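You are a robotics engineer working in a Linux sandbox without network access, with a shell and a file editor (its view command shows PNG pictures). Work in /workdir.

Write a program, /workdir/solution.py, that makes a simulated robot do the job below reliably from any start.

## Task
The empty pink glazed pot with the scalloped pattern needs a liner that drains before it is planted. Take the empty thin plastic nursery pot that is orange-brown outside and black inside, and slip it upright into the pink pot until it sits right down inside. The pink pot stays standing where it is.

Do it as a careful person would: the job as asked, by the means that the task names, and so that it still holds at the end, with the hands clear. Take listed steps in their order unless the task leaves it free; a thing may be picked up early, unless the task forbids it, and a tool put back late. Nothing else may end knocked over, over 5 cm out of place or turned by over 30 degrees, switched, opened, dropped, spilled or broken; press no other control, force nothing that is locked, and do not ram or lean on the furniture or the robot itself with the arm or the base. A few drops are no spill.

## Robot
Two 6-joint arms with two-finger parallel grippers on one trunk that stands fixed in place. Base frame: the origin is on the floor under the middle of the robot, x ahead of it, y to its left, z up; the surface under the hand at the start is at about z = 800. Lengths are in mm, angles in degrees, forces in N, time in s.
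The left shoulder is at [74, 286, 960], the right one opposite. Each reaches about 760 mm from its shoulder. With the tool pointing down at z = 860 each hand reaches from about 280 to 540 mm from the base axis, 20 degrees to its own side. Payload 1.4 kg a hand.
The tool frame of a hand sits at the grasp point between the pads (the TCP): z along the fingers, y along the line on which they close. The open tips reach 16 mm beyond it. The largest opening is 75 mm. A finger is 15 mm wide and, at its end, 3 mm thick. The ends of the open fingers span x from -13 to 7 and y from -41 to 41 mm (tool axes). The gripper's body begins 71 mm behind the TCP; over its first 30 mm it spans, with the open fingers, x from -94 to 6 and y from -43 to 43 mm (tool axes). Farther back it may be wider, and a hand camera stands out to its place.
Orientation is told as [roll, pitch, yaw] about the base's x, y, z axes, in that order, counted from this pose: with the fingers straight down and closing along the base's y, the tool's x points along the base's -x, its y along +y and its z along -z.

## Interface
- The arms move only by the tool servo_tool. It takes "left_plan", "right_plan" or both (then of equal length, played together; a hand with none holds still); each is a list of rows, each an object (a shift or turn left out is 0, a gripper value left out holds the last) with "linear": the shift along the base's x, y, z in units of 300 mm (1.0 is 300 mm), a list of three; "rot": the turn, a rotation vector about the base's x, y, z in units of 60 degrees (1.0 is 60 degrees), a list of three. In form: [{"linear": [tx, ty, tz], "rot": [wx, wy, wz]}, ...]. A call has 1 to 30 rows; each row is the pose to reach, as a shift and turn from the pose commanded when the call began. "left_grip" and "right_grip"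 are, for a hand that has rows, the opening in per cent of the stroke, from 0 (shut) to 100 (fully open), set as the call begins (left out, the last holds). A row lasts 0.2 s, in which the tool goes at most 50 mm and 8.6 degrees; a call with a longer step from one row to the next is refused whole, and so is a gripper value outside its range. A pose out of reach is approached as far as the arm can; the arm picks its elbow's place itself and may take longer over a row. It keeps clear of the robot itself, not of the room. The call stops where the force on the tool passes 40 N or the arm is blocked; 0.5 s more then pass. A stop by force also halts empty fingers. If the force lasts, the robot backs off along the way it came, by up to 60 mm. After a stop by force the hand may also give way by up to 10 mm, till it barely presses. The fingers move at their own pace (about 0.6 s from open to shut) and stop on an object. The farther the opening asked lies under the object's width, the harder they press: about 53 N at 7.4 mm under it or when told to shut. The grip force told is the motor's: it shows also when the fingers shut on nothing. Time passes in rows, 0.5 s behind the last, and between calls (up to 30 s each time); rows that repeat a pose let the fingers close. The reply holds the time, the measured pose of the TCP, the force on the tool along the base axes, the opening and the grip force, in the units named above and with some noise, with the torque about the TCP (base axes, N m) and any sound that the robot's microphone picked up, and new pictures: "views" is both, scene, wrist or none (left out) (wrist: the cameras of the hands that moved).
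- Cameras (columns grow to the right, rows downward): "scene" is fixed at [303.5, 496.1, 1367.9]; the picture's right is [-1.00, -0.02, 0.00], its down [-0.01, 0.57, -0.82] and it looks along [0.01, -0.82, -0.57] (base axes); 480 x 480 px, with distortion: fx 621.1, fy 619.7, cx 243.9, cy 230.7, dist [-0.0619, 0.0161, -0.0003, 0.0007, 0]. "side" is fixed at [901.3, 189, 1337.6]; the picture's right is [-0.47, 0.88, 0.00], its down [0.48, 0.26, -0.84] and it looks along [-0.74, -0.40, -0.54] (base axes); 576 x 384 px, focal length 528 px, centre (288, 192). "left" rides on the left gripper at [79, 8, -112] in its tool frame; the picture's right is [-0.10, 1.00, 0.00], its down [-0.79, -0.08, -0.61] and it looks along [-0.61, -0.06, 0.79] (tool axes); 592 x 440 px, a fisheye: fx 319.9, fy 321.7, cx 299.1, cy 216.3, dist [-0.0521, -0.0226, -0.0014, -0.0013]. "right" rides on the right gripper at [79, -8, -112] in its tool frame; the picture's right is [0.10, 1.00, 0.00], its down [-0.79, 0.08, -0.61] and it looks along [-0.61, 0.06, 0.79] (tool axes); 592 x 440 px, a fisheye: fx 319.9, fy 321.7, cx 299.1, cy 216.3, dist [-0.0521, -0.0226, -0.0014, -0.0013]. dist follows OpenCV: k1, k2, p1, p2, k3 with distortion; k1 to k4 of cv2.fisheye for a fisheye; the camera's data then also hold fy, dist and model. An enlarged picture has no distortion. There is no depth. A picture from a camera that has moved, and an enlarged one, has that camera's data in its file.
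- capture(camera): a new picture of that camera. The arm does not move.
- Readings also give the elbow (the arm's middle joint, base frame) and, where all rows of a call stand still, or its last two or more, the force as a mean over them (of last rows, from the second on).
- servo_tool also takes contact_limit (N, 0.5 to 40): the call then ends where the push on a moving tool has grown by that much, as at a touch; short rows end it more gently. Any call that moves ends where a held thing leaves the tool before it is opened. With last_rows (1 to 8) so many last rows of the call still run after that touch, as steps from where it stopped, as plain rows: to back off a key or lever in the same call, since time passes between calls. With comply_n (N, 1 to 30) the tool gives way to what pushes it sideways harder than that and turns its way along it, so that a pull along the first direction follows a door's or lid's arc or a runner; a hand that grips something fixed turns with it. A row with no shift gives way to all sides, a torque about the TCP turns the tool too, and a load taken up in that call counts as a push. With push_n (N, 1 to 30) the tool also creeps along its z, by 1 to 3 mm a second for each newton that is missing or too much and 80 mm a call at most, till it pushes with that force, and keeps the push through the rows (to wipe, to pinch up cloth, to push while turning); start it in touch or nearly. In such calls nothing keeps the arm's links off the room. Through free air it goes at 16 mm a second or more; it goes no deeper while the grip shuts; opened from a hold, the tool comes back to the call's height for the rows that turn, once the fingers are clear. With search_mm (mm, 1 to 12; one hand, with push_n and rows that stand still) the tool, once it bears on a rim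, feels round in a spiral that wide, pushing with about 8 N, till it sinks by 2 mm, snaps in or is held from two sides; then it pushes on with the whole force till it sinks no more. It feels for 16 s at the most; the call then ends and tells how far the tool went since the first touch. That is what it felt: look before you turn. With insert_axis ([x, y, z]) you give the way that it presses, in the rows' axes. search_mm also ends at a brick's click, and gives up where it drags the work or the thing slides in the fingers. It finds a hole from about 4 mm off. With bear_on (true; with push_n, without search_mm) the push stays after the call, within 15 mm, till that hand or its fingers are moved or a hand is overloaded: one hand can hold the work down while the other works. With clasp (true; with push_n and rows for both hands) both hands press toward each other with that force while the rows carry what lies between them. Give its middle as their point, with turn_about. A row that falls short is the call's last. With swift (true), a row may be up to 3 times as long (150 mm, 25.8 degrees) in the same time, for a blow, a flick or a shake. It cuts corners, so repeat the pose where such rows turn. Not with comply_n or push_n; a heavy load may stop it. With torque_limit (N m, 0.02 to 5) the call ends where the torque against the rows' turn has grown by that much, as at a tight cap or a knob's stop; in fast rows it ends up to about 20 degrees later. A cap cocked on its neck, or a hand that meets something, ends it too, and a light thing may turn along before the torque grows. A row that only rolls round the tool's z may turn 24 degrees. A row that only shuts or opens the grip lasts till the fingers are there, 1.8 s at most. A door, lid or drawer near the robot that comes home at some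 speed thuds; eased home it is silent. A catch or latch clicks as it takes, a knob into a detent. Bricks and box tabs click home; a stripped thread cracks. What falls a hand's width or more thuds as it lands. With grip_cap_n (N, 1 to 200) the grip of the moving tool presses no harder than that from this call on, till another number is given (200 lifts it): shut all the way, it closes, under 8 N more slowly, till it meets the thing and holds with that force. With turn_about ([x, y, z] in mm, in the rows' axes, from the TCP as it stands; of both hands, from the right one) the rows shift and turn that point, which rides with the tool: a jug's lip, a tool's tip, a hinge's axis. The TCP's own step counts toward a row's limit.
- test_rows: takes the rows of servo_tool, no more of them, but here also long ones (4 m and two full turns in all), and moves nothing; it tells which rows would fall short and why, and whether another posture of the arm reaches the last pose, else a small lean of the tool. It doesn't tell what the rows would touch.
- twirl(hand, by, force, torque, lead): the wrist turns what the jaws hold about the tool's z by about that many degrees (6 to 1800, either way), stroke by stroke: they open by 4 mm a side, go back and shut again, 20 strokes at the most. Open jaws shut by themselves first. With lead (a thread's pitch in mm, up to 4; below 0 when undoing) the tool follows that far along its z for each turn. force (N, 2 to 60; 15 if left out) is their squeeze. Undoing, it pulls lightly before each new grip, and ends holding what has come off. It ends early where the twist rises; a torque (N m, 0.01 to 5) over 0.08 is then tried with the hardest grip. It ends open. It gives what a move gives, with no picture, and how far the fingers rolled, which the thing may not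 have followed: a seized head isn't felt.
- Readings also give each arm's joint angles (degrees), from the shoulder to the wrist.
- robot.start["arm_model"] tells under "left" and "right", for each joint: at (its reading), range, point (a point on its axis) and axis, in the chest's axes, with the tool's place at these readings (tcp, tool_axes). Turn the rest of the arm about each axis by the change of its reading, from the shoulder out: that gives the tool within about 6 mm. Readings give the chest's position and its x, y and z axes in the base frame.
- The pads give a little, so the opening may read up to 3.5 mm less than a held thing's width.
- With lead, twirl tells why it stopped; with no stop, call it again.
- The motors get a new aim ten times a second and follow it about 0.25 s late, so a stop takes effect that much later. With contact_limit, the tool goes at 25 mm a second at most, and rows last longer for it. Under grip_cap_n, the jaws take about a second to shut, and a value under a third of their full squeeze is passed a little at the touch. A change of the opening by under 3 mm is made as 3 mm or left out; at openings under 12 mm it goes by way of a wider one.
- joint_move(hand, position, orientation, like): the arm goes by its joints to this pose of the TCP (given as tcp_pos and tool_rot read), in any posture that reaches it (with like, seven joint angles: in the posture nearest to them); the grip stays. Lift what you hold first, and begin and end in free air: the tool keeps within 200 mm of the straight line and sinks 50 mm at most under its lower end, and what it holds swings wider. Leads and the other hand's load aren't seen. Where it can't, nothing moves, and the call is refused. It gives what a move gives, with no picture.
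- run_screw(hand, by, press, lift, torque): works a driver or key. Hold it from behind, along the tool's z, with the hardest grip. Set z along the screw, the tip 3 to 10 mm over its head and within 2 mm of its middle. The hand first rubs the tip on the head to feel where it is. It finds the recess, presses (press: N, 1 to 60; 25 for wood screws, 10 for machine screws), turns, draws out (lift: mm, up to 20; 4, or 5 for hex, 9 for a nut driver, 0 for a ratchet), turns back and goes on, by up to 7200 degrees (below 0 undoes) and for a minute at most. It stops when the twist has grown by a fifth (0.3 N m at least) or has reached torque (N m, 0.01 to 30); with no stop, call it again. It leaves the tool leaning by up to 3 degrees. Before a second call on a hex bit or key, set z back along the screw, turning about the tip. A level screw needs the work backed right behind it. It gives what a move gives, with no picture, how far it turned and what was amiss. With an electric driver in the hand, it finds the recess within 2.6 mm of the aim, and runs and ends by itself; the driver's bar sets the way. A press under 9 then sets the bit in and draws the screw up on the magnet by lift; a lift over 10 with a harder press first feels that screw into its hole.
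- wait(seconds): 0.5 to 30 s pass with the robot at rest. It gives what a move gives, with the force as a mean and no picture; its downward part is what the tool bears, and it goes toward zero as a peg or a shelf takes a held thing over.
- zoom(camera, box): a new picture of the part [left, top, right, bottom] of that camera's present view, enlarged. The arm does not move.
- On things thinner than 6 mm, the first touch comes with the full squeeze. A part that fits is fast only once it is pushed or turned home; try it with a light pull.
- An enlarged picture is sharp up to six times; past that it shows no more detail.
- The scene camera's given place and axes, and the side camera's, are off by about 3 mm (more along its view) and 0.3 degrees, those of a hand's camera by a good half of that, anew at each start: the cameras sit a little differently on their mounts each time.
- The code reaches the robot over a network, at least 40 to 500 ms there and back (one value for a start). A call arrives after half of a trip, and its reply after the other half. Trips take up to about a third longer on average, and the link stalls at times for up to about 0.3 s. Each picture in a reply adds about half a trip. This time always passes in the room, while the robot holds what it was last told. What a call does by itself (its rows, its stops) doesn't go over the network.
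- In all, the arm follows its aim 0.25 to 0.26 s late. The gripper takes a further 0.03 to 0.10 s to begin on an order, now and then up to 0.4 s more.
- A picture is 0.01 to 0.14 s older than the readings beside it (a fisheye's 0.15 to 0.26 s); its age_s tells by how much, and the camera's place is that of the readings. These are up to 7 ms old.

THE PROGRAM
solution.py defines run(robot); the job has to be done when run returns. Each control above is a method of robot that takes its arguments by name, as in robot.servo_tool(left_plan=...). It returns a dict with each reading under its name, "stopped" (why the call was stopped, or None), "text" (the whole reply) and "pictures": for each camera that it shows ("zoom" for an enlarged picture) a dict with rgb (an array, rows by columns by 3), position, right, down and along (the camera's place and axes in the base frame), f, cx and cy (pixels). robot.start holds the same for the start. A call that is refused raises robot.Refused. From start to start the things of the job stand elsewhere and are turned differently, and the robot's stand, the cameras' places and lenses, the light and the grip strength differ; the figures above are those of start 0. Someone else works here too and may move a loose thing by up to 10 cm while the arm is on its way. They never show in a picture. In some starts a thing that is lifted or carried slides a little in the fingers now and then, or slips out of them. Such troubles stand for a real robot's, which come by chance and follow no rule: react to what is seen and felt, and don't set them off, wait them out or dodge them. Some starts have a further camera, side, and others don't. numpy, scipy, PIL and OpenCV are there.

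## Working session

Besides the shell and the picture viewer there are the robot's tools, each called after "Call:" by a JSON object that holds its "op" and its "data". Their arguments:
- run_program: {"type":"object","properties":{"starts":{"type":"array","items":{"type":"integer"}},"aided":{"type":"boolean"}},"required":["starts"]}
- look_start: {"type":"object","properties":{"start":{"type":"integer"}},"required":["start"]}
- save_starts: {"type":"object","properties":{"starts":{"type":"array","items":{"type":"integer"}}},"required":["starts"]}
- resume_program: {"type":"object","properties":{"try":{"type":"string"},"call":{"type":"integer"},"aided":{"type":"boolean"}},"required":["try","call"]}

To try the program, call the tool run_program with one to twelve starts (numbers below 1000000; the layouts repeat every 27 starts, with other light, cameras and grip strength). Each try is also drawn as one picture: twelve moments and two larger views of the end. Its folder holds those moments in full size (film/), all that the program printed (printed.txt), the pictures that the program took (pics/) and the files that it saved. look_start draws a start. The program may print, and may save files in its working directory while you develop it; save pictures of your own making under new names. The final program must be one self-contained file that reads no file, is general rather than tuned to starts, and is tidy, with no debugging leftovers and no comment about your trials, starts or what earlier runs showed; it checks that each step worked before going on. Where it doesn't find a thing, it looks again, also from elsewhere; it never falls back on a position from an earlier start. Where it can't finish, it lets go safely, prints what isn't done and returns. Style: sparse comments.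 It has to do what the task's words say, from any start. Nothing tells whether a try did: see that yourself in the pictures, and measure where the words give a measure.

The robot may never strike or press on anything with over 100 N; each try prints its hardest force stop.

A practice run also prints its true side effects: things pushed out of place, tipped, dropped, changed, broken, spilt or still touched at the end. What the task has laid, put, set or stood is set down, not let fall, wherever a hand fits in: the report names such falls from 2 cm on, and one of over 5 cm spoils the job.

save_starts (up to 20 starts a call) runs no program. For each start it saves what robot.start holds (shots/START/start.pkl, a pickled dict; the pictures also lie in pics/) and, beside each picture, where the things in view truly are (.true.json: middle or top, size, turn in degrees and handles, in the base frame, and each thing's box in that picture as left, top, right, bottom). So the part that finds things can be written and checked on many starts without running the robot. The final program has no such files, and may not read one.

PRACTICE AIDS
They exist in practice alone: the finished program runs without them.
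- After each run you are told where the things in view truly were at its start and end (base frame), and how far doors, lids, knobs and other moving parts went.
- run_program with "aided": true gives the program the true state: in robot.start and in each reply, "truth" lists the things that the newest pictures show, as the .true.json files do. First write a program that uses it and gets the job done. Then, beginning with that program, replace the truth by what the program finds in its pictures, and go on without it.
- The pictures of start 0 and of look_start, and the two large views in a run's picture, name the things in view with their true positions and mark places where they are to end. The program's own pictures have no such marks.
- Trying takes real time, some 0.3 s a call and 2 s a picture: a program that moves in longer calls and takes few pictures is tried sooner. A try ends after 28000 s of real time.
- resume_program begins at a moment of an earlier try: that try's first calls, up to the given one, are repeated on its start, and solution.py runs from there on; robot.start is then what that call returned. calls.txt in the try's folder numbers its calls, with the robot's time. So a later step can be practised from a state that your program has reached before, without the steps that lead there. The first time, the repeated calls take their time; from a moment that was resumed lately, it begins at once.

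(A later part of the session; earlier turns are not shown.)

Call:
{"op": "run_program", "data": {"starts": [1,2,4,5,6,7,8,9,10,12,13,15], "aided": true}}

```text
start 1: the program ran to its end; ended at 31 s after 36 calls; force stops 0; side effects: none; picture: runs/004_start1/film.png
truly, at the start (base frame, mm): brown nursery pot middle [408.0, -42.0, 859.0], turned 91.0 degrees; pink pot top [488.0, 163.0, 808.0], turned -82.0 degrees; glazed pot middle [488.0, 163.0, 858.0], turned -82.0 degrees; tool drawer middle [416.0, 100.0, 705.0], slid to 0.0 (shut 0.0, open 320.0); cocoon plant leaf middle [528.0, 22.0, 805.0], turned 40.0 degrees; cocoon plant leaf middle [583.0, 91.0, 805.0], turned -70.0 degrees; shrivelled leaf middle [543.0, -132.0, 803.0], turned -55.0 degrees; sprung prong of the tweezer spoon middle [565.0, 311.0, 805.0], turned to -0.0 degrees (shut 0.0, open 15.0); cocoon plant leaf middle [572.0, -53.0, 805.0], turned -140.0 degrees; cream glazed pot middle [575.0, -285.0, 858.0], turned -90.0 degrees; tweezer spoon middle [581.0, 335.0, 805.0], turned 70.0 degrees
truly, at the end (base frame, mm): brown nursery pot middle [490.0, 167.0, 867.0], turned 118.0 degrees; pink pot top [488.0, 163.0, 808.0], turned -82.0 degrees; glazed pot middle [488.0, 163.0, 858.0], turned -82.0 degrees; sprung prong of the tweezer spoon middle [565.0, 311.0, 805.0], turned to -0.0 degrees (shut 0.0, open 15.0); cocoon plant leaf middle [583.0, 91.0, 805.0], turned -70.0 degrees; tweezer spoon middle [581.0, 335.0, 805.0], turned 70.0 degrees; cocoon plant leaf middle [528.0, 22.0, 805.0], turned 40.0 degrees; tool drawer middle [416.0, 100.0, 705.0], slid to 0.0 (shut 0.0, open 320.0); cocoon plant leaf middle [572.0, -53.0, 805.0], turned -140.0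 degrees; cloth drawer middle [417.0, -433.0, 705.0], slid to 0.0 (shut 0.0, open 320.0); fertiliser saucer middle [625.0, 490.0, 809.0], turned -90.0 degrees; pebble cup middle [575.0, -445.0, 838.0], turned -90.0 degrees; oval glass dish middle [828.0, 99.0, 826.0], turned -110.0 degrees; cream glazed pot middle [575.0, -285.0, 858.0], turned -90.0 degrees; shrivelled leaf middle [543.0, -132.0, 803.0], turned -55.0 degrees; pot saucer middle [575.0, -660.0, 810.0], turned -90.0 degrees
truly, parts that move: tool drawer slides from 0 (shut) to 320 (open) mm: 0 at the start, 0 to 0 on the way, 0 at the end; sprung prong of the tweezer spoon turns from 0 (shut) to 15 (open) degrees: -0 at the start, -0 to -0 on the way, -0 at the end; cloth drawer slides from 0 (shut) to 320 (open) mm: 0 at the start, 0 to 0 on the way, 0 at the end
    right [ 260. -450. 1000.] off [-2.6  1.9 -0.7] [-0.4 -0.1 -0. ] F [-2.4, 3.2, -1.6] w 74.9 0.0  
side 1 depth 14 cap 200.0 lean 29.999999999999996
    left [443.6  -5.8 976. ] off [-1.4  3.2  2.2] [ 0.3 -0.   0.6] F [-4.7, 3.7, -1.7] w 45.0 0.0  
hover 5.2 [([408.0, -42.0, 859.0], 0), ([488.0, 163.0, 858.0], 0)]
    left [443.6  -5.8 921. ] off [1.3 0.5 8.2] [-0.2 -0.7  0.5] F [-0.2, -0.5, 2.4] w 45.0 0.0  
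    left [442.5  -6.2 914.4] off [0.8 1.1 6.3] [-0.1 -0.5  0.4] F [-0.1, -0.5, 1.4] w 45.0 0.0  
down 8.4 [([408.0, -42.0, 859.0], 0), ([488.0, 163.0, 858.0], 0)]
    left [442.5  -6.2 914.4] off [-0.8 -1.1  7. ] [-0.8 -0.   0. ] F [1.7, -0.7, 3.0] w 6.5 52.1  
shut 10.9 [([410.0, -39.0, 861.0], 3), ([488.0, 163.0, 858.0], 0)]
    left [443.6  -5.8 951. ] off [-2.7  1.2 -3.1] [-0.1  0.7  0.1] F [0.1, -0.5, -1.3] w 6.1 52.2  
lift 12.5 [([410.0, -35.0, 885.0], 0), ([488.0, 163.0, 858.0], 0)]
    left [463.7  64.1 950.4] off [-0.8 -1.2 -6. ] [ 0.5  0.8 -0.2] F [4.1, -1.9, 1.4] w 6.1 51.7  
    left [ 463.7   64.1 1065.4] off [-1.3  0.7  1.2] [-0.1 -0.4 -0.1] F [-5.9, 2.7, -4.0] w 6.1 51.9  
high 16.5 [([437.0, 27.0, 1005.0], 1), ([488.0, 163.0, 858.0], 0)]
    left [ 503.5  211.3 1069. ] off [-0.8 -0.3 -6.8] [ 0.3  0.8 -0.1] F [8.0, -1.8, 4.5] w 6.1 52.1  
over 19.3 [([490.0, 163.0, 1001.0], 0), ([488.0, 163.0, 858.0], 0)]
    left [503.5 211.3 999. ] off [-2.1  0.6 -4.9] [0.3 1.  0. ] F [4.8, -0.6, 1.1] w 6.1 51.7  
half 23.3 [([489.0, 165.0, 933.0], 0), ([488.0, 163.0, 858.0], 0)]
    left [503.5 211.3 927. ] off [-2.8  0.2 13.2] [0.2 0.7 0. ] F [-1.5, 0.1, -0.8] w 6.1 51.8 stopped in row 8 (left hand): the force on the tool changed by as much as was asked; the commanded pose now lies on the row's line, as far along as the tool got 
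in 27.1 [([488.0, 165.0, 880.0], 0), ([488.0, 163.0, 858.0], 0)]
    left [500.7 211.5 940.2] off [ 2.3 -1.2  0.5] [-0.3 -0.6 -0.1] F [1.6, -0.3, 1.5] w 30.2 0.1  
    left [503.5 211.3 989. ] off [ 2.8 -1.1 -3.8] [-0.3 -0.4 -0. ] F [-0.8, -0.2, -1.7] w 30.2 0.1  
up 30.6 [([490.0, 167.0, 867.0], 0), ([488.0, 163.0, 858.0], 0)]

start 2: the program ran to its end; ended at 34 s after 38 calls; force stops 0; side effects: none; picture: runs/004_start2/film.png
truly, at the start (base frame, mm): brown nursery pot middle [379.0, -129.0, 859.0], turned -129.0 degrees; glazed pot middle [424.0, 52.0, 858.0], turned 93.0 degrees; tool drawer middle [466.0, 50.0, 705.0], slid to 0.0 (shut 0.0, open 320.0); shrivelled leaf middle [593.0, -182.0, 803.0], turned -55.0 degrees; cocoon plant leaf middle [578.0, -28.0, 805.0], turned 40.0 degrees; cocoon plant leaf middle [622.0, -103.0, 805.0], turned -140.0 degrees; cream glazed pot middle [625.0, -335.0, 858.0], turned -90.0 degrees; cocoon plant leaf middle [633.0, 41.0, 805.0], turned -70.0 degrees
truly, at the end (base frame, mm): brown nursery pot middle [425.0, 51.0, 867.0], turned -97.0 degrees; pink pot top [424.0, 52.0, 808.0], turned 94.0 degrees; glazed pot middle [424.0, 52.0, 858.0], turned 94.0 degrees; cocoon plant leaf middle [578.0, -28.0, 805.0], turned 40.0 degrees; tool drawer middle [466.0, 50.0, 705.0], slid to 0.0 (shut 0.0, open 320.0); cocoon plant leaf middle [633.0, 41.0, 805.0], turned -70.0 degrees; cocoon plant leaf middle [622.0, -103.0, 805.0], turned -140.0 degrees; shrivelled leaf middle [593.0, -182.0, 803.0], turned -55.0 degrees; cloth drawer middle [467.0, -483.0, 705.0], slid to 0.0 (shut 0.0, open 320.0); sprung prong of the tweezer spoon middle [615.0, 261.0, 805.0], turned to -0.0 degrees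 (shut 0.0, open 15.0); pebble cup middle [625.0, -495.0, 838.0], turned -90.0 degrees; tweezer spoon middle [631.0, 285.0, 805.0], turned 70.0 degrees; cream glazed pot middle [625.0, -335.0, 858.0], turned -90.0 degrees
truly, parts that move: tool drawer slides from 0 (shut) to 320 (open) mm: 0 at the start, 0 to 0 on the way, 0 at the end; cloth drawer slides from 0 (shut) to 320 (open) mm: 0 at the start, 0 to 0 on the way, 0 at the end; sprung prong of the tweezer spoon turns from 0 (shut) to 15 (open) degrees: -0 at the start, -0 to -0 on the way, -0 at the end
    right [ 260. -450. 1000.] off [-3.   0.8  0.4] [-0.3  0.1 -0.2] F [-1.7, 0.6, -1.5] w 75.0 0.0  
side -1 depth 22 cap 200.0 lean 29.999999999999996
    left [ 338.3 -159.3  968. ] off [0.7 2.2 4.2] [-0.2  0.1  0.6] F [-4.6, 9.5, -4.1] w 45.1 0.1  
hover 5.5 [([379.0, -129.0, 859.0], 0), ([424.0, 52.0, 858.0], 0)]
    left [ 338.3 -159.3  913. ] off [ 0.4 -0.  -3.4] [0.4 0.4 0.6] F [2.3, -5.1, 0.9] w 45.1 0.0  
    left [ 337.9 -159.3  915.7] off [ 0.8 -0.1 -5.9] [0.4 0.4 0.6] F [1.9, -3.5, 0.3] w 45.1 0.1  
    left [ 337.6 -159.2  918.3] off [ 0.3  1.3 -8.7] [0.7 0.6 0.6] F [0.3, 0.4, -1.5] w 45.1 0.1  
    left [ 337.9 -160.3  921. ] off [ 0.   2.2 -9.2] [0.7 0.6 0.5] F [-0.8, 1.1, -2.4] w 45.1 0.0  
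down 11.1 [([379.0, -129.0, 859.0], 0), ([424.0, 52.0, 858.0], 0)]
    left [ 337.9 -160.3  921. ] off [ 0.2  1.6 -8.6] [0.6 0.6 0.3] F [0.4, -1.4, -0.3] w 7.7 59.0  
shut 13.7 [([378.0, -121.0, 861.0], 2), ([424.0, 52.0, 858.0], 0)]
    left [ 338.3 -159.3  943. ] off [-0.2  2.  -9.5] [0.7 0.7 0.3] F [4.4, -8.2, 0.8] w 7.7 59.5  
lift 15.2 [([378.0, -120.0, 882.0], 2), ([424.0, 52.0, 858.0], 0)]
    left [ 348.8 -126.1  942.6] off [-0.1  0.5 -6.8] [ 0.8  0.5 -0.1] F [3.7, -6.0, 1.0] w 7.7 59.2  
    left [ 348.8 -126.1 1057.6] off [ -0.3   0.4 -17.2] [-0.5 -0.2 -0.2] F [0.3, -1.1, 1.4] w 7.7 59.6  
high 18.9 [([386.0, -90.0, 990.0], 4), ([424.0, 52.0, 858.0], 0)]
    left [ 395.4   10.  1061. ] off [ -0.1  -0.1 -24.2] [ 0.5  0.7 -0.2] F [1.8, -1.8, 0.9] w 7.7 59.2  
over 22.0 [([421.0, 53.0, 989.0], 3), ([424.0, 52.0, 858.0], 0)]
    left [395.4  10.  991. ] off [ -1.4  -0.1 -23. ] [ 0.6  0.9 -0.2] F [2.7, -2.5, 0.3] w 7.7 59.0  
half 26.3 [([420.0, 54.0, 920.0], 2), ([424.0, 52.0, 858.0], 0)]
    left [395.4  10.  919. ] off [-0.8 -1.6 21. ] [-0.2  0.1 -0.2] F [-0.9, 1.0, -0.3] w 7.7 58.5 stopped in row 5 (left hand): the force on the tool changed by as much as was asked; the commanded pose now lies on the row's line, as far along as the tool got 
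in 29.5 [([422.0, 52.0, 892.0], 3), ([424.0, 52.0, 858.0], 0)]
    left [394.6   8.4 940. ] off [1.8 2.5 0.6] [ 0.4 -0.4  0.2] F [0.2, -0.2, 1.0] w 29.7 0.0  
    left [395.4  10.  981. ] off [ 0.1  2.9 -8.3] [0.7 0.4 0. ] F [1.7, -0.8, -1.5] w 29.7 0.0  
up 33.2 [([425.0, 51.0, 867.0], 0), ([424.0, 52.0, 858.0], 0)]

start 4: the program ran to its end; ended at 27 s after 37 calls; force stops 0; side effects: none; picture: runs/004_start4/film.png
truly, at the start (base frame, mm): brown nursery pot middle [444.0, -60.0, 859.0], turned 58.0 degrees; pink pot top [513.0, 189.0, 808.0], turned -12.0 degrees; glazed pot middle [513.0, 189.0, 858.0], turned -12.0 degrees; cocoon plant leaf middle [578.0, 73.0, 805.0], turned 40.0 degrees; tool drawer middle [466.0, 150.0, 705.0], slid to 0.0 (shut 0.0, open 320.0); cloth drawer middle [467.0, -383.0, 705.0], slid to 0.0 (shut 0.0, open 320.0); cocoon plant leaf middle [633.0, 141.0, 805.0], turned -70.0 degrees; cocoon plant leaf middle [622.0, -3.0, 805.0], turned -140.0 degrees; pebble cup middle [625.0, -395.0, 838.0], turned -90.0 degrees; shrivelled leaf middle [593.0, -82.0, 803.0], turned -55.0 degrees; pot saucer middle [625.0, -610.0, 810.0], turned -90.0 degrees; cream glazed pot middle [625.0, -235.0, 858.0], turned -90.0 degrees
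truly, at the end (base frame, mm): brown nursery pot middle [517.0, 185.0, 868.0], turned 86.0 degrees; pink pot top [513.0, 189.0, 808.0], turned -12.0 degrees; glazed pot middle [513.0, 189.0, 858.0], turned -12.0 degrees; cocoon plant leaf middle [578.0, 73.0, 805.0], turned 40.0 degrees; cocoon plant leaf middle [633.0, 141.0, 805.0], turned -70.0 degrees; cocoon plant leaf middle [622.0, -3.0, 805.0], turned -140.0 degrees; tool drawer middle [466.0, 150.0, 705.0], slid to 0.0 (shut 0.0, open 320.0); shrivelled leaf middle [593.0, -82.0, 803.0], turned -55.0 degrees; sprung prong of the tweezer spoon middle [615.0, 361.0, 805.0], turned to -0.0 degrees (shut 0.0, open 15.0); tweezer spoon middle [631.0, 385.0, 805.0], turned 70.0 degrees; cloth drawer middle [467.0, -383.0, 705.0], slid to 0.0 (shut 0.0, open 320.0); pebble cup middle [625.0, -395.0, 838.0], turned -90.0 degrees; oval glass dish middle [878.0, 149.0, 826.0], turned -109.0 degrees; cream glazed pot middle [625.0, -235.0, 858.0], turned -90.0 degrees; large terracotta pot middle [808.0, -111.0, 849.0], turned -90.0 degrees; pot saucer middle [625.0, -610.0, 810.0], turned -90.0 degrees
truly, parts that move: tool drawer slides from 0 (shut) to 320 (open) mm: 0 at the start, 0 to 0 on the way, 0 at the end; cloth drawer slides from 0 (shut) to 320 (open) mm: 0 at the start, 0 to 0 on the way, 0 at the end; sprung prong of the tweezer spoon turns from 0 (shut) to 15 (open) degrees: -0 at the start, -0 to -0 on the way, -0 at the end; dial turns from 0 (shut) to 355 (open) degrees: 0 at the start, 0 to 0 on the way, 0 at the end
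    right [ 260. -450. 1000.] off [ 1.9 -0.4 -0.8] [-0.3  0.  -0.2] F [3.4, -0.4, 2.3] w 75.0 0.1  
side -1 depth 22 cap 200.0 lean 29.999999999999996
    left [409.3 -97.  968. ] off [-0.9  2.1  4. ] [-0.4  0.1  0.4] F [-0.2, 1.3, 0.1] w 45.1 0.1  
hover 3.8 [([444.0, -60.0, 859.0], 0), ([513.0, 189.0, 858.0], 0)]
    left [409.3 -97.  913. ] off [-0.5  0.9 -3.6] [0.3 0.6 0.3] F [3.3, -4.5, 0.7] w 45.1 0.1  
    left [409.7 -97.8 915.9] off [-1.1  1.1 -5.1] [0.3 0.6 0.3] F [-1.9, 2.5, -1.9] w 45.1 0.0  
    left [410.2 -98.1 917.6] off [-0.2  0.8 -3.5] [0.1 0.4 0.2] F [-1.9, 2.8, -1.8] w 45.1 0.0  
down 8.1 [([444.0, -60.0, 859.0], 0), ([513.0, 189.0, 858.0], 0)]
    left [410.2 -98.1 917.6] off [ 0.1  0.9 -3.6] [0.  0.3 0.1] F [2.6, -3.1, 0.5] w 8.1 55.1  
shut 10.7 [([449.0, -56.0, 860.0], 1), ([513.0, 189.0, 858.0], 0)]
    left [409.3 -97.  943. ] off [-0.1  1.  -6.6] [0.4 0.4 0.1] F [-4.7, 5.2, -3.7] w 8.1 55.1  
lift 12.1 [([448.0, -55.0, 883.0], 1), ([513.0, 189.0, 858.0], 0)]
    left [446.2   1.3 942.2] off [-2.3 -0.4 -7. ] [ 0.8  0.9 -0.3] F [3.2, -5.1, 1.1] w 8.1 54.5  
    left [ 446.2    1.3 1057.2] off [-0.3 -1.   2.4] [-0.4 -0.4 -0.1] F [-5.2, 5.6, -4.1] w 8.1 54.8  
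high 16.6 [([476.0, 43.0, 1009.0], 1), ([513.0, 189.0, 858.0], 0)]
    left [ 500.9  139.7 1061. ] off [ 0.2 -0.7 -6.6] [ 0.5  0.7 -0.1] F [-5.2, 3.5, -5.4] w 7.8 54.8  
over 19.5 [([517.0, 185.0, 1004.0], 1), ([513.0, 189.0, 858.0], 0)]
    left [500.9 139.7 991. ] off [-0.6 -0.9 61.3] [ 0.5  0.7 -0.1] F [0.9, -0.4, 0.1] w 7.8 55.4 stopped in row 1 (left hand): the force on the tool changed by as much as was asked; the commanded pose now lies on the row's line, as far along as the tool got 
half 21.1 [([516.0, 185.0, 1001.0], 1), ([513.0, 189.0, 858.0], 0)]
    left [500.9 139.7 919. ] off [ -0.4  -0.8 129.6] [ 0.6  1.  -0.1] F [6.3, -2.7, 4.0] w 7.8 54.8 stopped in row 1 (left hand): the force on the tool changed by as much as was asked; the commanded pose now lies on the row's line, as far along as the tool got 
in 22.5 [([516.0, 185.0, 998.0], 1), ([513.0, 189.0, 858.0], 0)]
    left [ 500.5  138.9 1048.6] off [ 0.1  0.2 -1.3] [0. 0. 0.] F [4.9, -3.7, 2.5] w 29.7 0.1  
    left [500.9 139.7 981. ] off [-0.   0.2  0. ] [-0.1 -0.3  0. ] F [8.6, -5.6, 3.3] w 29.7 0.3  
up 26.4 [([517.0, 185.0, 868.0], 0), ([513.0, 189.0, 858.0], 0)]

start 5: the program ran to its end; ended at 26 s after 37 calls; force stops 0; side effects: none; picture: runs/004_start5/film.png
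truly, at the start (base frame, mm): brown nursery pot middle [320.0, -77.0, 859.0], turned -33.0 degrees; glazed pot middle [446.0, 144.0, 858.0], turned -5.0 degrees; tool drawer middle [416.0, 100.0, 705.0], slid to 0.0 (shut 0.0, open 320.0); cocoon plant leaf middle [528.0, 22.0, 805.0], turned 40.0 degrees; cocoon plant leaf middle [583.0, 91.0, 805.0], turned -70.0 degrees; shrivelled leaf middle [543.0, -132.0, 803.0], turned -55.0 degrees; sprung prong of the tweezer spoon middle [565.0, 311.0, 805.0], turned to -0.0 degrees (shut 0.0, open 15.0); cocoon plant leaf middle [572.0, -53.0, 805.0], turned -140.0 degrees; tweezer spoon middle [581.0, 335.0, 805.0], turned 70.0 degrees; cream glazed pot middle [575.0, -285.0, 858.0], turned -90.0 degrees
truly, at the end (base frame, mm): brown nursery pot middle [447.0, 150.0, 867.0], turned -3.0 degrees; pink pot top [446.0, 144.0, 808.0], turned -5.0 degrees; glazed pot middle [446.0, 144.0, 858.0], turned -5.0 degrees; sprung prong of the tweezer spoon middle [565.0, 311.0, 805.0], turned to -0.0 degrees (shut 0.0, open 15.0); cocoon plant leaf middle [583.0, 91.0, 805.0], turned -70.0 degrees; cocoon plant leaf middle [528.0, 22.0, 805.0], turned 40.0 degrees; tweezer spoon middle [581.0, 335.0, 805.0], turned 70.0 degrees; tool drawer middle [416.0, 100.0, 705.0], slid to 0.0 (shut 0.0, open 320.0); cocoon plant leaf middle [572.0, -53.0, 805.0], turned -140.0 degrees; cloth drawer middle [417.0, -433.0, 705.0], slid to 0.0 (shut 0.0, open 320.0); pebble cup middle [575.0, -445.0, 838.0], turned -90.0 degrees; shrivelled leaf middle [543.0, -132.0, 803.0], turned -55.0 degrees; fertiliser saucer middle [625.0, 490.0, 809.0], turned -90.0 degrees; cream glazed pot middle [575.0, -285.0, 858.0], turned -90.0 degrees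; oval glass dish middle [828.0, 99.0, 826.0], turned -110.0 degrees; pot saucer middle [575.0, -660.0, 810.0], turned -90.0 degrees
truly, parts that move: tool drawer slides from 0 (shut) to 320 (open) mm: 0 at the start, 0 to 0 on the way, 0 at the end; sprung prong of the tweezer spoon turns from 0 (shut) to 15 (open) degrees: -0 at the start, -0 to -0 on the way, -0 at the end; cloth drawer slides from 0 (shut) to 320 (open) mm: 0 at the start, 0 to 0 on the way, 0 at the end
    right [ 260. -450. 1000.] off [-2.7  0.2 -0.2] [-0.3  0.1  0. ] F [-3.3, 2.1, -1.9] w 75.0 0.0  
side 1 depth 14 cap 200.0 lean 25.0
    left [361.8 -48.2 976. ] off [-1.   3.7  1.7] [ 0.6 -0.1  0.7] F [-3.3, 4.7, -2.5] w 45.0 0.1  
hover 5.3 [([320.0, -77.0, 859.0], 0), ([446.0, 144.0, 858.0], 0)]
    left [361.8 -48.2 921. ] off [0.9 1.2 5.9] [-0.1 -0.5  0.5] F [0.2, -0.5, 2.1] w 45.0 0.1  
    left [361.1 -49.1 916.3] off [1.5 1.1 6.8] [-0.3 -0.6  0.4] F [-0.1, 0.1, 1.5] w 45.0 0.1  
    left [360.4 -49.3 914.6] off [2.2 1.4 5.8] [-0.2 -0.6  0.4] F [0.3, -0.6, 1.5] w 45.0 0.2  
down 9.2 [([320.0, -77.0, 859.0], 0), ([446.0, 144.0, 858.0], 0)]
    left [360.4 -49.3 914.6] off [-0.5 -1.1  6.1] [-1.   0.2 -0.1] F [-1.8, 1.7, 1.5] w 6.6 51.4  
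shut 11.4 [([322.0, -70.0, 862.0], 3), ([446.0, 144.0, 858.0], 0)]
    left [361.8 -48.2 951. ] off [-1.3  0.5 -1. ] [-0.2  0.6 -0.2] F [-2.6, 4.1, -1.4] w 6.5 50.9  
lift 12.8 [([322.0, -67.0, 890.0], 2), ([446.0, 144.0, 858.0], 0)]
    left [406.   51.1 950.2] off [-0.2 -0.1 -2.8] [0.5 0.5 0.2] F [3.3, -2.8, 0.8] w 6.5 51.0  
    left [ 406.    51.1 1065.2] off [-2.6  1.9  1.6] [-0.2 -0.4  0.2] F [-5.4, 3.0, -4.8] w 6.5 51.1  
high 17.0 [([372.0, 21.0, 1007.0], 1), ([446.0, 144.0, 858.0], 0)]
    left [ 465.   191.1 1069. ] off [-0.7 -1.2  2.5] [ 0.2 -0.6 -0.4] F [-6.4, 0.4, -4.2] w 6.5 51.2  
over 19.6 [([447.0, 145.0, 1012.0], 1), ([446.0, 144.0, 858.0], 0)]
    left [465.  191.1 999. ] off [-0.6 -0.8 63.2] [ 0.5  0.3 -0.4] F [-1.6, -0.2, -1.3] w 6.5 50.8 stopped in row 2 (left hand): the force on the tool changed by as much as was asked; the commanded pose now lies on the row's line, as far along as the tool got 
half 21.0 [([446.0, 145.0, 1002.0], 1), ([446.0, 144.0, 858.0], 0)]
    left [465.  191.1 927. ] off [ -0.6   0.1 132.2] [ 0.5  0.7 -0.1] F [-2.3, 1.0, -2.2] w 6.5 51.1 stopped in row 1 (left hand): the force on the tool changed by as much as was asked; the commanded pose now lies on the row's line, as far along as the tool got 
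in 22.2 [([446.0, 147.0, 1000.0], 2), ([446.0, 144.0, 858.0], 0)]
    left [ 464.4  191.2 1059.2] off [0.5 0.4 0.3] [-0.  -0.1  0. ] F [-0.8, -0.6, -1.0] w 30.6 0.0  
    left [465.  191.1 989. ] off [0.9 0.4 1. ] [-0.1 -0.2  0.1] F [5.4, -1.8, 2.1] w 30.6 0.1  
up 25.5 [([447.0, 150.0, 867.0], 0), ([446.0, 144.0, 858.0], 0)]

start 6: the program ran to its end; ended at 48 s after 36 calls; force stops 0; side effects: none; picture: runs/004_start6/film.png
truly, at the start (base frame, mm): brown nursery pot middle [483.0, -98.0, 859.0], turned -53.0 degrees; pink pot top [520.0, 187.0, 808.0], turned 134.0 degrees; glazed pot middle [520.0, 187.0, 858.0], turned 134.0 degrees; shrivelled leaf middle [643.0, -182.0, 803.0], turned -55.0 degrees; tool drawer middle [516.0, 50.0, 705.0], slid to 0.0 (shut 0.0, open 320.0); cocoon plant leaf middle [628.0, -28.0, 805.0], turned 40.0 degrees; cocoon plant leaf middle [672.0, -103.0, 805.0], turned -140.0 degrees; cream glazed pot middle [675.0, -335.0, 858.0], turned -90.0 degrees
truly, at the end (base frame, mm): brown nursery pot middle [525.0, 189.0, 867.0], turned -44.0 degrees; pink pot top [520.0, 187.0, 808.0], turned 134.0 degrees; glazed pot middle [520.0, 187.0, 858.0], turned 134.0 degrees; sprung prong of the tweezer spoon middle [665.0, 261.0, 805.0], turned to -0.0 degrees (shut 0.0, open 15.0); tweezer spoon middle [681.0, 285.0, 805.0], turned 70.0 degrees; cocoon plant leaf middle [683.0, 41.0, 805.0], turned -70.0 degrees; cocoon plant leaf middle [628.0, -28.0, 805.0], turned 40.0 degrees; fertiliser saucer middle [725.0, 440.0, 809.0], turned -90.0 degrees; tool drawer middle [516.0, 50.0, 705.0], slid to 0.0 (shut 0.0, open 320.0); cloth drawer middle [517.0, -483.0, 705.0], slid to 0.0 (shut 0.0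, open 320.0); cocoon plant leaf middle [672.0, -103.0, 805.0], turned -140.0 degrees; lid middle [700.0, 605.0, 894.0], turned -90.0 degrees; fertiliser jar middle [700.0, 605.0, 849.0], turned -90.0 degrees; pebble cup middle [675.0, -495.0, 838.0], turned -90.0 degrees
truly, parts that move: tool drawer slides from 0 (shut) to 320 (open) mm: 0 at the start, 0 to 0 on the way, 0 at the end; cloth drawer slides from 0 (shut) to 320 (open) mm: 0 at the start, 0 to 0 on the way, 0 at the end; sprung prong of the tweezer spoon turns from 0 (shut) to 15 (open) degrees: -0 at the start, -0 to -0 on the way, -0 at the end
    right [ 260. -450. 1000.] off [0.  0.4 1.2] [-0.2 -0.1  0.1] F [-1.2, 2.8, -0.7] w 75.1 0.0  
side 1 depth 22 cap 15.0 lean 40.0
    left [517.8 -61.  968. ] off [-0.7  5.1  3.5] [ 0.5 -0.   0.7] F [-7.0, 5.1, -3.0] w 44.9 0.1  
hover 6.3 [([483.0, -98.0, 859.0], 0), ([520.0, 187.0, 858.0], 0)]
    left [517.8 -61.  913. ] off [1.4 1.6 6.3] [ 0.1 -0.5  0.5] F [0.9, -0.6, 1.0] w 44.9 0.1  
    left [516.7 -62.3 908. ] off [1.1 2.4 4.6] [ 0.1 -0.4  0.4] F [-1.3, 1.2, 0.8] w 44.9 0.0  
down 12.1 [([483.0, -98.0, 859.0], 0), ([520.0, 187.0, 858.0], 0)]
    left [516.7 -62.3 908. ] off [0.1 1.2 3.2] [-0.1 -0.3  0.2] F [1.5, -0.4, 2.1] w 7.5 38.4  
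shut 17.5 [([483.0, -99.0, 860.0], 0), ([520.0, 187.0, 858.0], 0)]
    left [517.8 -61.  943. ] off [-1.   1.5 -3.9] [0.3 0.3 0.3] F [-3.1, 2.7, -1.4] w 7.5 38.1  
lift 20.1 [([482.0, -97.0, 887.0], 1), ([520.0, 187.0, 858.0], 0)]
    left [526.6  81.9 942. ] off [ 0.2 -0.2 -5.8] [0.5 0.9 0.2] F [4.8, -1.9, 0.3] w 7.1 18.5  
    left [ 526.6   81.9 1057. ] off [-0.7 -0.3  3.1] [-0.1 -0.4  0.1] F [-5.0, 2.3, -4.1] w 7.1 18.9  
high 27.9 [([507.0, 46.0, 1001.0], 11), ([520.0, 187.0, 858.0], 0)]
    left [ 532.1  236.3 1061. ] off [ 0.8 -1.3 -7.4] [0.3 0.8 0.3] F [1.0, -0.4, -1.7] w 6.8 17.2  
over 32.8 [([528.0, 195.0, 994.0], 11), ([520.0, 187.0, 858.0], 0)]
    left [532.1 236.3 991. ] off [ 0.3 -0.9 54.7] [0.3 1.3 0.2] F [1.9, -0.7, 0.3] w 6.8 16.2 stopped in row 2 (left hand): the force on the tool changed by as much as was asked; the commanded pose now lies on the row's line, as far along as the tool got 
half 36.3 [([527.0, 196.0, 986.0], 11), ([520.0, 187.0, 858.0], 0)]
    left [532.1 236.3 919. ] off [ -0.8  -1.  123.9] [0.3 1.3 0.2] F [2.1, 0.8, 1.3] w 6.8 16.9 stopped in row 1 (left hand): the force on the tool changed by as much as was asked; the commanded pose now lies on the row's line, as far along as the tool got 
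in 39.8 [([526.0, 196.0, 983.0], 10), ([520.0, 187.0, 858.0], 0)]
    left [ 531.3  235.3 1042.9] off [ 1.9 -0.6 -1.2] [-0.2 -0.5 -0.2] F [4.7, -0.3, 2.9] w 29.9 0.0  
    left [532.1 236.3 981. ] off [ 0.6 -0.5  0.2] [-0.3 -0.5 -0.2] F [4.1, -0.9, 1.8] w 29.9 0.0  
up 45.7 [([525.0, 189.0, 867.0], 0), ([520.0, 187.0, 858.0], 0)]

start 7: the program ran to its end; ended at 28 s after 36 calls; force stops 0; side effects: none; picture: runs/004_start7/film.png
truly, at the start (base frame, mm): brown nursery pot middle [435.0, -46.0, 859.0], turned 178.0 degrees; glazed pot middle [477.0, 125.0, 858.0], turned 41.0 degrees; tool drawer middle [516.0, 100.0, 705.0], slid to 0.0 (shut 0.0, open 320.0); cloth drawer middle [517.0, -433.0, 705.0], slid to 0.0 (shut 0.0, open 320.0); cocoon plant leaf middle [628.0, 22.0, 805.0], turned 40.0 degrees; cocoon plant leaf middle [683.0, 91.0, 805.0], turned -70.0 degrees; pebble cup middle [675.0, -445.0, 838.0], turned -90.0 degrees; cocoon plant leaf middle [672.0, -53.0, 805.0], turned -140.0 degrees; sprung prong of the tweezer spoon middle [665.0, 311.0, 805.0], turned to -0.0 degrees (shut 0.0, open 15.0)
truly, at the end (base frame, mm): brown nursery pot middle [478.0, 120.0, 867.0], turned -160.0 degrees; pink pot top [477.0, 125.0, 808.0], turned 41.0 degrees; glazed pot middle [477.0, 125.0, 858.0], turned 41.0 degrees; cocoon plant leaf middle [628.0, 22.0, 805.0], turned 40.0 degrees; tool drawer middle [516.0, 100.0, 705.0], slid to 0.0 (shut 0.0, open 320.0); cocoon plant leaf middle [683.0, 91.0, 805.0], turned -70.0 degrees; cocoon plant leaf middle [672.0, -53.0, 805.0], turned -140.0 degrees; shrivelled leaf middle [643.0, -132.0, 803.0], turned -55.0 degrees; sprung prong of the tweezer spoon middle [665.0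, 311.0, 805.0], turned to -0.0 degrees (shut 0.0, open 15.0); cloth drawer middle [517.0, -433.0, 705.0], slid to 0.0 (shut 0.0, open 320.0); tweezer spoon middle [681.0, 335.0, 805.0], turned 70.0 degrees; pebble cup middle [675.0, -445.0, 838.0], turned -90.0 degrees; cream glazed pot middle [675.0, -285.0, 858.0], turned -90.0 degrees
truly, parts that move: tool drawer slides from 0 (shut) to 320 (open) mm: 0 at the start, 0 to 0 on the way, 0 at the end; cloth drawer slides from 0 (shut) to 320 (open) mm: 0 at the start, 0 to 0 on the way, 0 at the end; sprung prong of the tweezer spoon turns from 0 (shut) to 15 (open) degrees: -0 at the start, -0 to -0 on the way, -0 at the end
    right [ 260. -450. 1000.] off [ 1.8 -2.5 -1.7] [-0.2  0.1  0. ] F [3.0, -2.0, 0.3] w 75.0 0.0  
side -1 depth 14 cap 15.0 lean 29.999999999999996
    left [400.6 -83.3 976. ] off [0.1 4.2 3.1] [-0.   0.3  0.4] F [-4.2, 6.9, -2.4] w 45.0 0.1  
hover 3.9 [([435.0, -46.0, 859.0], 0), ([477.0, 125.0, 858.0], 0)]
    left [400.6 -83.3 921. ] off [0.7 0.1 3.6] [-0.3  0.   0.2] F [2.3, -0.9, 1.4] w 45.0 0.1  
    left [400.  -83.4 918.1] off [0.  1.1 1.5] [-0.   0.3  0.2] F [2.2, -1.9, 1.6] w 45.0 0.0  
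down 7.4 [([435.0, -46.0, 859.0], 0), ([477.0, 125.0, 858.0], 0)]
    left [400.  -83.4 918.1] off [0.5 1.5 1.5] [0.1 0.1 0.1] F [0.9, 0.0, -0.5] w 7.8 32.3  
shut 12.0 [([435.0, -47.0, 860.0], 1), ([477.0, 125.0, 858.0], 0)]
    left [400.6 -83.3 951. ] off [ 0.2  0.4 -1.4] [0.1 0.1 0.1] F [-3.1, 4.1, -1.8] w 7.8 32.5  
lift 13.7 [([436.0, -48.0, 890.0], 1), ([477.0, 125.0, 858.0], 0)]
    left [408.5 -59.5 950.7] off [-1.9 -0.1 -7.4] [ 0.9  1.  -0.2] F [3.3, -4.8, 0.3] w 7.8 33.2  
    left [ 408.5  -59.5 1065.7] off [-1.2  0.  -6.7] [-0.6 -0.3 -0.2] F [-0.9, 1.4, -0.2] w 7.8 32.9  
high 17.4 [([440.0, -27.0, 1000.0], 0), ([477.0, 125.0, 858.0], 0)]
    left [ 457.4   78.2 1069. ] off [ -1.6  -1.3 -15.1] [ 0.5  0.8 -0.1] F [-4.6, 3.0, -4.9] w 7.7 32.2  
over 20.4 [([475.0, 120.0, 996.0], 1), ([477.0, 125.0, 858.0], 0)]
    left [457.4  78.2 999. ] off [-1.3 -1.9 52. ] [ 0.3  0.8 -0.2] F [3.2, -2.1, 3.1] w 7.7 33.3 stopped in row 1 (left hand): the force on the tool changed by as much as was asked; the commanded pose now lies on the row's line, as far along as the tool got 
half 22.2 [([476.0, 119.0, 993.0], 1), ([477.0, 125.0, 858.0], 0)]
    left [457.4  78.2 927. ] off [ -1.3  -1.2 121.7] [ 0.3  0.7 -0.2] F [3.3, -2.0, 3.3] w 7.7 33.3 stopped in row 1 (left hand): the force on the tool changed by as much as was asked; the commanded pose now lies on the row's line, as far along as the tool got 
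in 23.9 [([476.0, 120.0, 991.0], 1), ([477.0, 125.0, 858.0], 0)]
    left [ 456.1   77.  1048.7] off [ 0.3  0.1 -2.4] [0.1 0.1 0. ] F [3.9, -2.5, 2.8] w 29.8 0.0  
    left [457.4  78.2 989. ] off [ 1.2 -1.1 -4.8] [0.1 0.1 0.1] F [4.8, -4.2, 2.9] w 29.8 0.1  
up 27.6 [([478.0, 120.0, 867.0], 0), ([477.0, 125.0, 858.0], 0)]

start 8: the program ran to its end; ended at 41 s after 37 calls; force stops 0; side effects: none; picture: runs/004_start8/film.png
truly, at the start (base frame, mm): brown nursery pot middle [454.0, -67.0, 859.0], turned -53.0 degrees; pink pot top [460.0, 212.0, 808.0], turned -106.0 degrees; glazed pot middle [460.0, 212.0, 858.0], turned -106.0 degrees; tool drawer middle [516.0, 100.0, 705.0], slid to 0.0 (shut 0.0, open 320.0); cloth drawer middle [517.0, -433.0, 705.0], slid to 0.0 (shut 0.0, open 320.0); cocoon plant leaf middle [628.0, 23.0, 805.0], turned 40.0 degrees; cocoon plant leaf middle [683.0, 91.0, 805.0], turned -70.0 degrees; pebble cup middle [675.0, -445.0, 838.0], turned -90.0 degrees; sprung prong of the tweezer spoon middle [665.0, 311.0, 805.0], turned to -0.0 degrees (shut 0.0, open 15.0)
truly, at the end (base frame, mm): brown nursery pot middle [464.0, 209.0, 867.0], turned -18.0 degrees; pink pot top [460.0, 212.0, 808.0], turned -106.0 degrees; glazed pot middle [460.0, 212.0, 858.0], turned -106.0 degrees; sprung prong of the tweezer spoon middle [665.0, 311.0, 805.0], turned to -0.0 degrees (shut 0.0, open 15.0); tweezer spoon middle [681.0, 335.0, 805.0], turned 70.0 degrees; tool drawer middle [516.0, 100.0, 705.0], slid to 0.0 (shut 0.0, open 320.0); cocoon plant leaf middle [683.0, 91.0, 805.0], turned -70.0 degrees; cocoon plant leaf middle [628.0, 23.0, 805.0], turned 40.0 degrees; fertiliser saucer middle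 [725.0, 490.0, 809.0], turned -90.0 degrees; cloth drawer middle [517.0, -433.0, 705.0], slid to 0.0 (shut 0.0, open 320.0); cocoon plant leaf middle [672.0, -53.0, 805.0], turned -140.0 degrees; pebble cup middle [675.0, -445.0, 838.0], turned -90.0 degrees
truly, parts that move: tool drawer slides from 0 (shut) to 320 (open) mm: 0 at the start, 0 to 0 on the way, 0 at the end; cloth drawer slides from 0 (shut) to 320 (open) mm: 0 at the start, 0 to 0 on the way, 0 at the end; sprung prong of the tweezer spoon turns from 0 (shut) to 15 (open) degrees: -0 at the start, -0 to -0 on the way, -0 at the end; label drawer slides from 0 (shut) to 320 (open) mm: 0 at the start, 0 to 0 on the way, 0 at the end
    right [ 260. -450. 1000.] off [ 0.9  0.  -0.8] [-0.2  0.4  0.1] F [3.1, -0.8, 1.8] w 75.0 0.0  
side 1 depth 22 cap 15.0 lean 29.999999999999996
    left [488.6 -29.9 968. ] off [-3.6  5.9  1.9] [0.4 0.2 0.6] F [-7.4, 5.6, -2.4] w 45.0 0.0  
hover 4.2 [([454.0, -67.0, 859.0], 0), ([460.0, 212.0, 858.0], 0)]
    left [488.6 -29.9 913. ] off [0.6 3.  1.1] [ 0.3 -0.1  0.6] F [2.5, -1.8, 2.1] w 45.0 0.2  
    left [488.1 -32.2 912.1] off [0.6 4.4 1.8] [ 0.3 -0.1  0.5] F [-4.2, 2.6, -0.1] w 45.0 0.0  
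    left [488.  -33.9 911.4] off [-0.   4.4  3. ] [ 0.3 -0.2  0.3] F [-5.2, 3.9, -1.8] w 45.0 0.0  
down 9.5 [([454.0, -67.0, 859.0], 0), ([460.0, 212.0, 858.0], 0)]
    left [488.  -33.9 911.4] off [1.3 1.9 3.5] [-0.1 -0.3  0.2] F [-5.4, 2.9, 0.5] w 8.5 33.0  
shut 14.3 [([453.0, -72.0, 861.0], 2), ([460.0, 212.0, 858.0], 0)]
    left [488.6 -29.9 943. ] off [-2.1  1.7 -4.9] [0.5 0.4 0.4] F [-4.5, 2.1, -3.0] w 8.5 33.0  
lift 16.2 [([448.0, -69.0, 884.0], 3), ([460.0, 212.0, 858.0], 0)]
    left [482.9 105.6 942.1] off [-0.4 -1.6 -3.5] [ 0.6  0.5 -0. ] F [5.1, -2.9, 2.3] w 8.5 32.5  
    left [ 482.9  105.6 1057.1] off [-1.5 -0.2  1.7] [ 0.2 -0.2 -0. ] F [-5.6, 2.1, -4.6] w 8.5 32.7  
high 21.8 [([453.0, 58.0, 1006.0], 2), ([460.0, 212.0, 858.0], 0)]
    left [ 470.9  261.6 1061. ] off [ 0.1 -0.6 -2.9] [0.6 0.6 0. ] F [-1.0, -1.5, -2.0] w 8.5 32.9  
over 25.4 [([459.0, 209.0, 1006.0], 3), ([460.0, 212.0, 858.0], 0)]
    left [470.9 261.6 991. ] off [-0.1  0.7 -4.3] [0.3 0.7 0.1] F [4.5, -0.7, 0.7] w 8.5 33.0  
half 30.1 [([459.0, 211.0, 935.0], 3), ([460.0, 212.0, 858.0], 0)]
    left [470.9 261.6 919. ] off [ 3.4  0.4 10.9] [ 0.2 -1.4  0. ] F [-1.2, -0.7, 0.5] w 8.5 32.5 stopped in row 9 (left hand): the force on the tool changed by as much as was asked; the commanded pose now lies on the row's line, as far along as the tool got 
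in 35.1 [([465.0, 211.0, 879.0], 2), ([460.0, 212.0, 858.0], 0)]
    left [474.3 262.  929.9] off [-1.  -0.1  0.5] [-0.   0.3  0. ] F [-0.3, 0.2, -0.6] w 29.5 0.1  
    left [470.9 261.6 981. ] off [-1.8  0.7 -6.8] [0.2 1.  0.1] F [-1.7, -1.2, -3.2] w 29.5 0.0  
up 39.4 [([464.0, 209.0, 867.0], 0), ([460.0, 212.0, 858.0], 0)]

start 9: the program ran to its end; ended at 29 s after 36 calls; force stops 0; side effects: none; picture: runs/004_start9/film.png
truly, at the start (base frame, mm): brown nursery pot middle [412.0, -76.0, 859.0], turned -85.0 degrees; pink pot top [529.0, 139.0, 808.0], turned 85.0 degrees; glazed pot middle [529.0, 139.0, 858.0], turned 85.0 degrees; shrivelled leaf middle [593.0, -132.0, 803.0], turned -55.0 degrees; tool drawer middle [466.0, 100.0, 705.0], slid to 0.0 (shut 0.0, open 320.0); cocoon plant leaf middle [578.0, 22.0, 805.0], turned 40.0 degrees; cream glazed pot middle [625.0, -285.0, 858.0], turned -90.0 degrees; cocoon plant leaf middle [622.0, -53.0, 805.0], turned -140.0 degrees; cocoon plant leaf middle [633.0, 91.0, 805.0], turned -70.0 degrees; cloth drawer middle [467.0, -433.0, 705.0], slid to 0.0 (shut 0.0, open 320.0)
truly, at the end (base frame, mm): brown nursery pot middle [517.0, 133.0, 938.0], turned -72.0 degrees; pink pot top [529.0, 139.0, 808.0], turned 85.0 degrees; glazed pot middle [529.0, 139.0, 858.0], turned 85.0 degrees; cocoon plant leaf middle [633.0, 91.0, 805.0], turned -70.0 degrees; sprung prong of the tweezer spoon middle [615.0, 311.0, 805.0], turned to -0.0 degrees (shut 0.0, open 15.0); cocoon plant leaf middle [578.0, 22.0, 805.0], turned 40.0 degrees; tweezer spoon middle [631.0, 335.0, 805.0], turned 70.0 degrees; tool drawer middle [466.0, 100.0, 705.0], slid to 0.0 (shut 0.0, open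 320.0); cocoon plant leaf middle [622.0, -53.0, 805.0], turned -140.0 degrees; cloth drawer middle [467.0, -433.0, 705.0], slid to 0.0 (shut 0.0, open 320.0); shrivelled leaf middle [593.0, -132.0, 803.0], turned -55.0 degrees; fertiliser saucer middle [675.0, 490.0, 809.0], turned -90.0 degrees; oval glass dish middle [878.0, 99.0, 826.0], turned -110.0 degrees; pebble cup middle [625.0, -445.0, 838.0], turned -90.0 degrees; cream glazed pot middle [625.0, -285.0, 858.0], turned -90.0 degrees; cocoon plant middle [951.0, 343.0, 921.0], turned -110.0 degrees
truly, parts that move: tool drawer slides from 0 (shut) to 320 (open) mm: 0 at the start, 0 to 0 on the way, 0 at the end; cloth drawer slides from 0 (shut) to 320 (open) mm: 0 at the start, 0 to 0 on the way, 0 at the end; sprung prong of the tweezer spoon turns from 0 (shut) to 15 (open) degrees: -0 at the start, -0 to -0 on the way, -0 at the end; dial turns from 0 (shut) to 355 (open) degrees: 0 at the start, 0 to 0 on the way, 0 at the end
    right [ 260. -450. 1000.] off [-4.3 -0.3 -0.6] [-0.3  0.2  0. ] F [-2.7, 2.1, -1.2] w 75.0 0.0  
side 1 depth 14 cap 15.0 lean 35.0
    left [449.1 -41.3 976. ] off [-4.9  1.6  2.2] [0.1 0.2 0.4] F [-4.8, 3.3, -1.8] w 44.9 0.1  
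hover 5.2 [([412.0, -76.0, 859.0], 0), ([529.0, 139.0, 858.0], 0)]
    left [449.1 -41.3 921. ] off [-1.8 -0.4  7.2] [-0.3 -0.4  0.2] F [-1.0, -0.9, 1.4] w 44.9 0.2  
    left [450.5 -41.  915.2] off [-1.8 -1.3  6.9] [-0.2 -0.3  0.1] F [0.1, -1.2, 2.1] w 44.9 0.2  
down 8.3 [([412.0, -76.0, 859.0], 0), ([529.0, 139.0, 858.0], 0)]
    left [450.5 -41.  915.2] off [-1.1 -1.6  6.6] [-0.4 -0.4  0.2] F [-1.2, -0.9, 2.0] w 8.4 34.4  
shut 12.7 [([414.0, -75.0, 860.0], 1), ([529.0, 139.0, 858.0], 0)]
    left [449.1 -41.3 951. ] off [-2.1  1.  -6.1] [0.5 0.7 0.1] F [-2.3, 1.2, -2.9] w 8.4 11.3  
lift 14.7 [([419.0, -65.0, 869.0], 9), ([529.0, 139.0, 858.0], 0)]
    left [487.4  48.1 950.2] off [ 0.2 -0.5 -5.7] [0.7 0.8 0.1] F [3.6, -2.1, -0.2] w 7.1 14.6  
    left [ 487.4   48.1 1065.2] off [-1.   1.3  2.5] [ 0.  -0.5  0. ] F [-10.5, 5.4, -7.0] w 7.1 14.6  
high 19.3 [([467.0, 15.0, 989.0], 10), ([529.0, 139.0, 858.0], 0)]
    left [ 545.5  187.  1069. ] off [ 1.1 -0.6  2.5] [ 0.2 -0.5 -0.3] F [-5.9, 0.9, -4.1] w 6.7 12.1  
over 21.9 [([543.0, 147.0, 993.0], 13), ([529.0, 139.0, 858.0], 0)]
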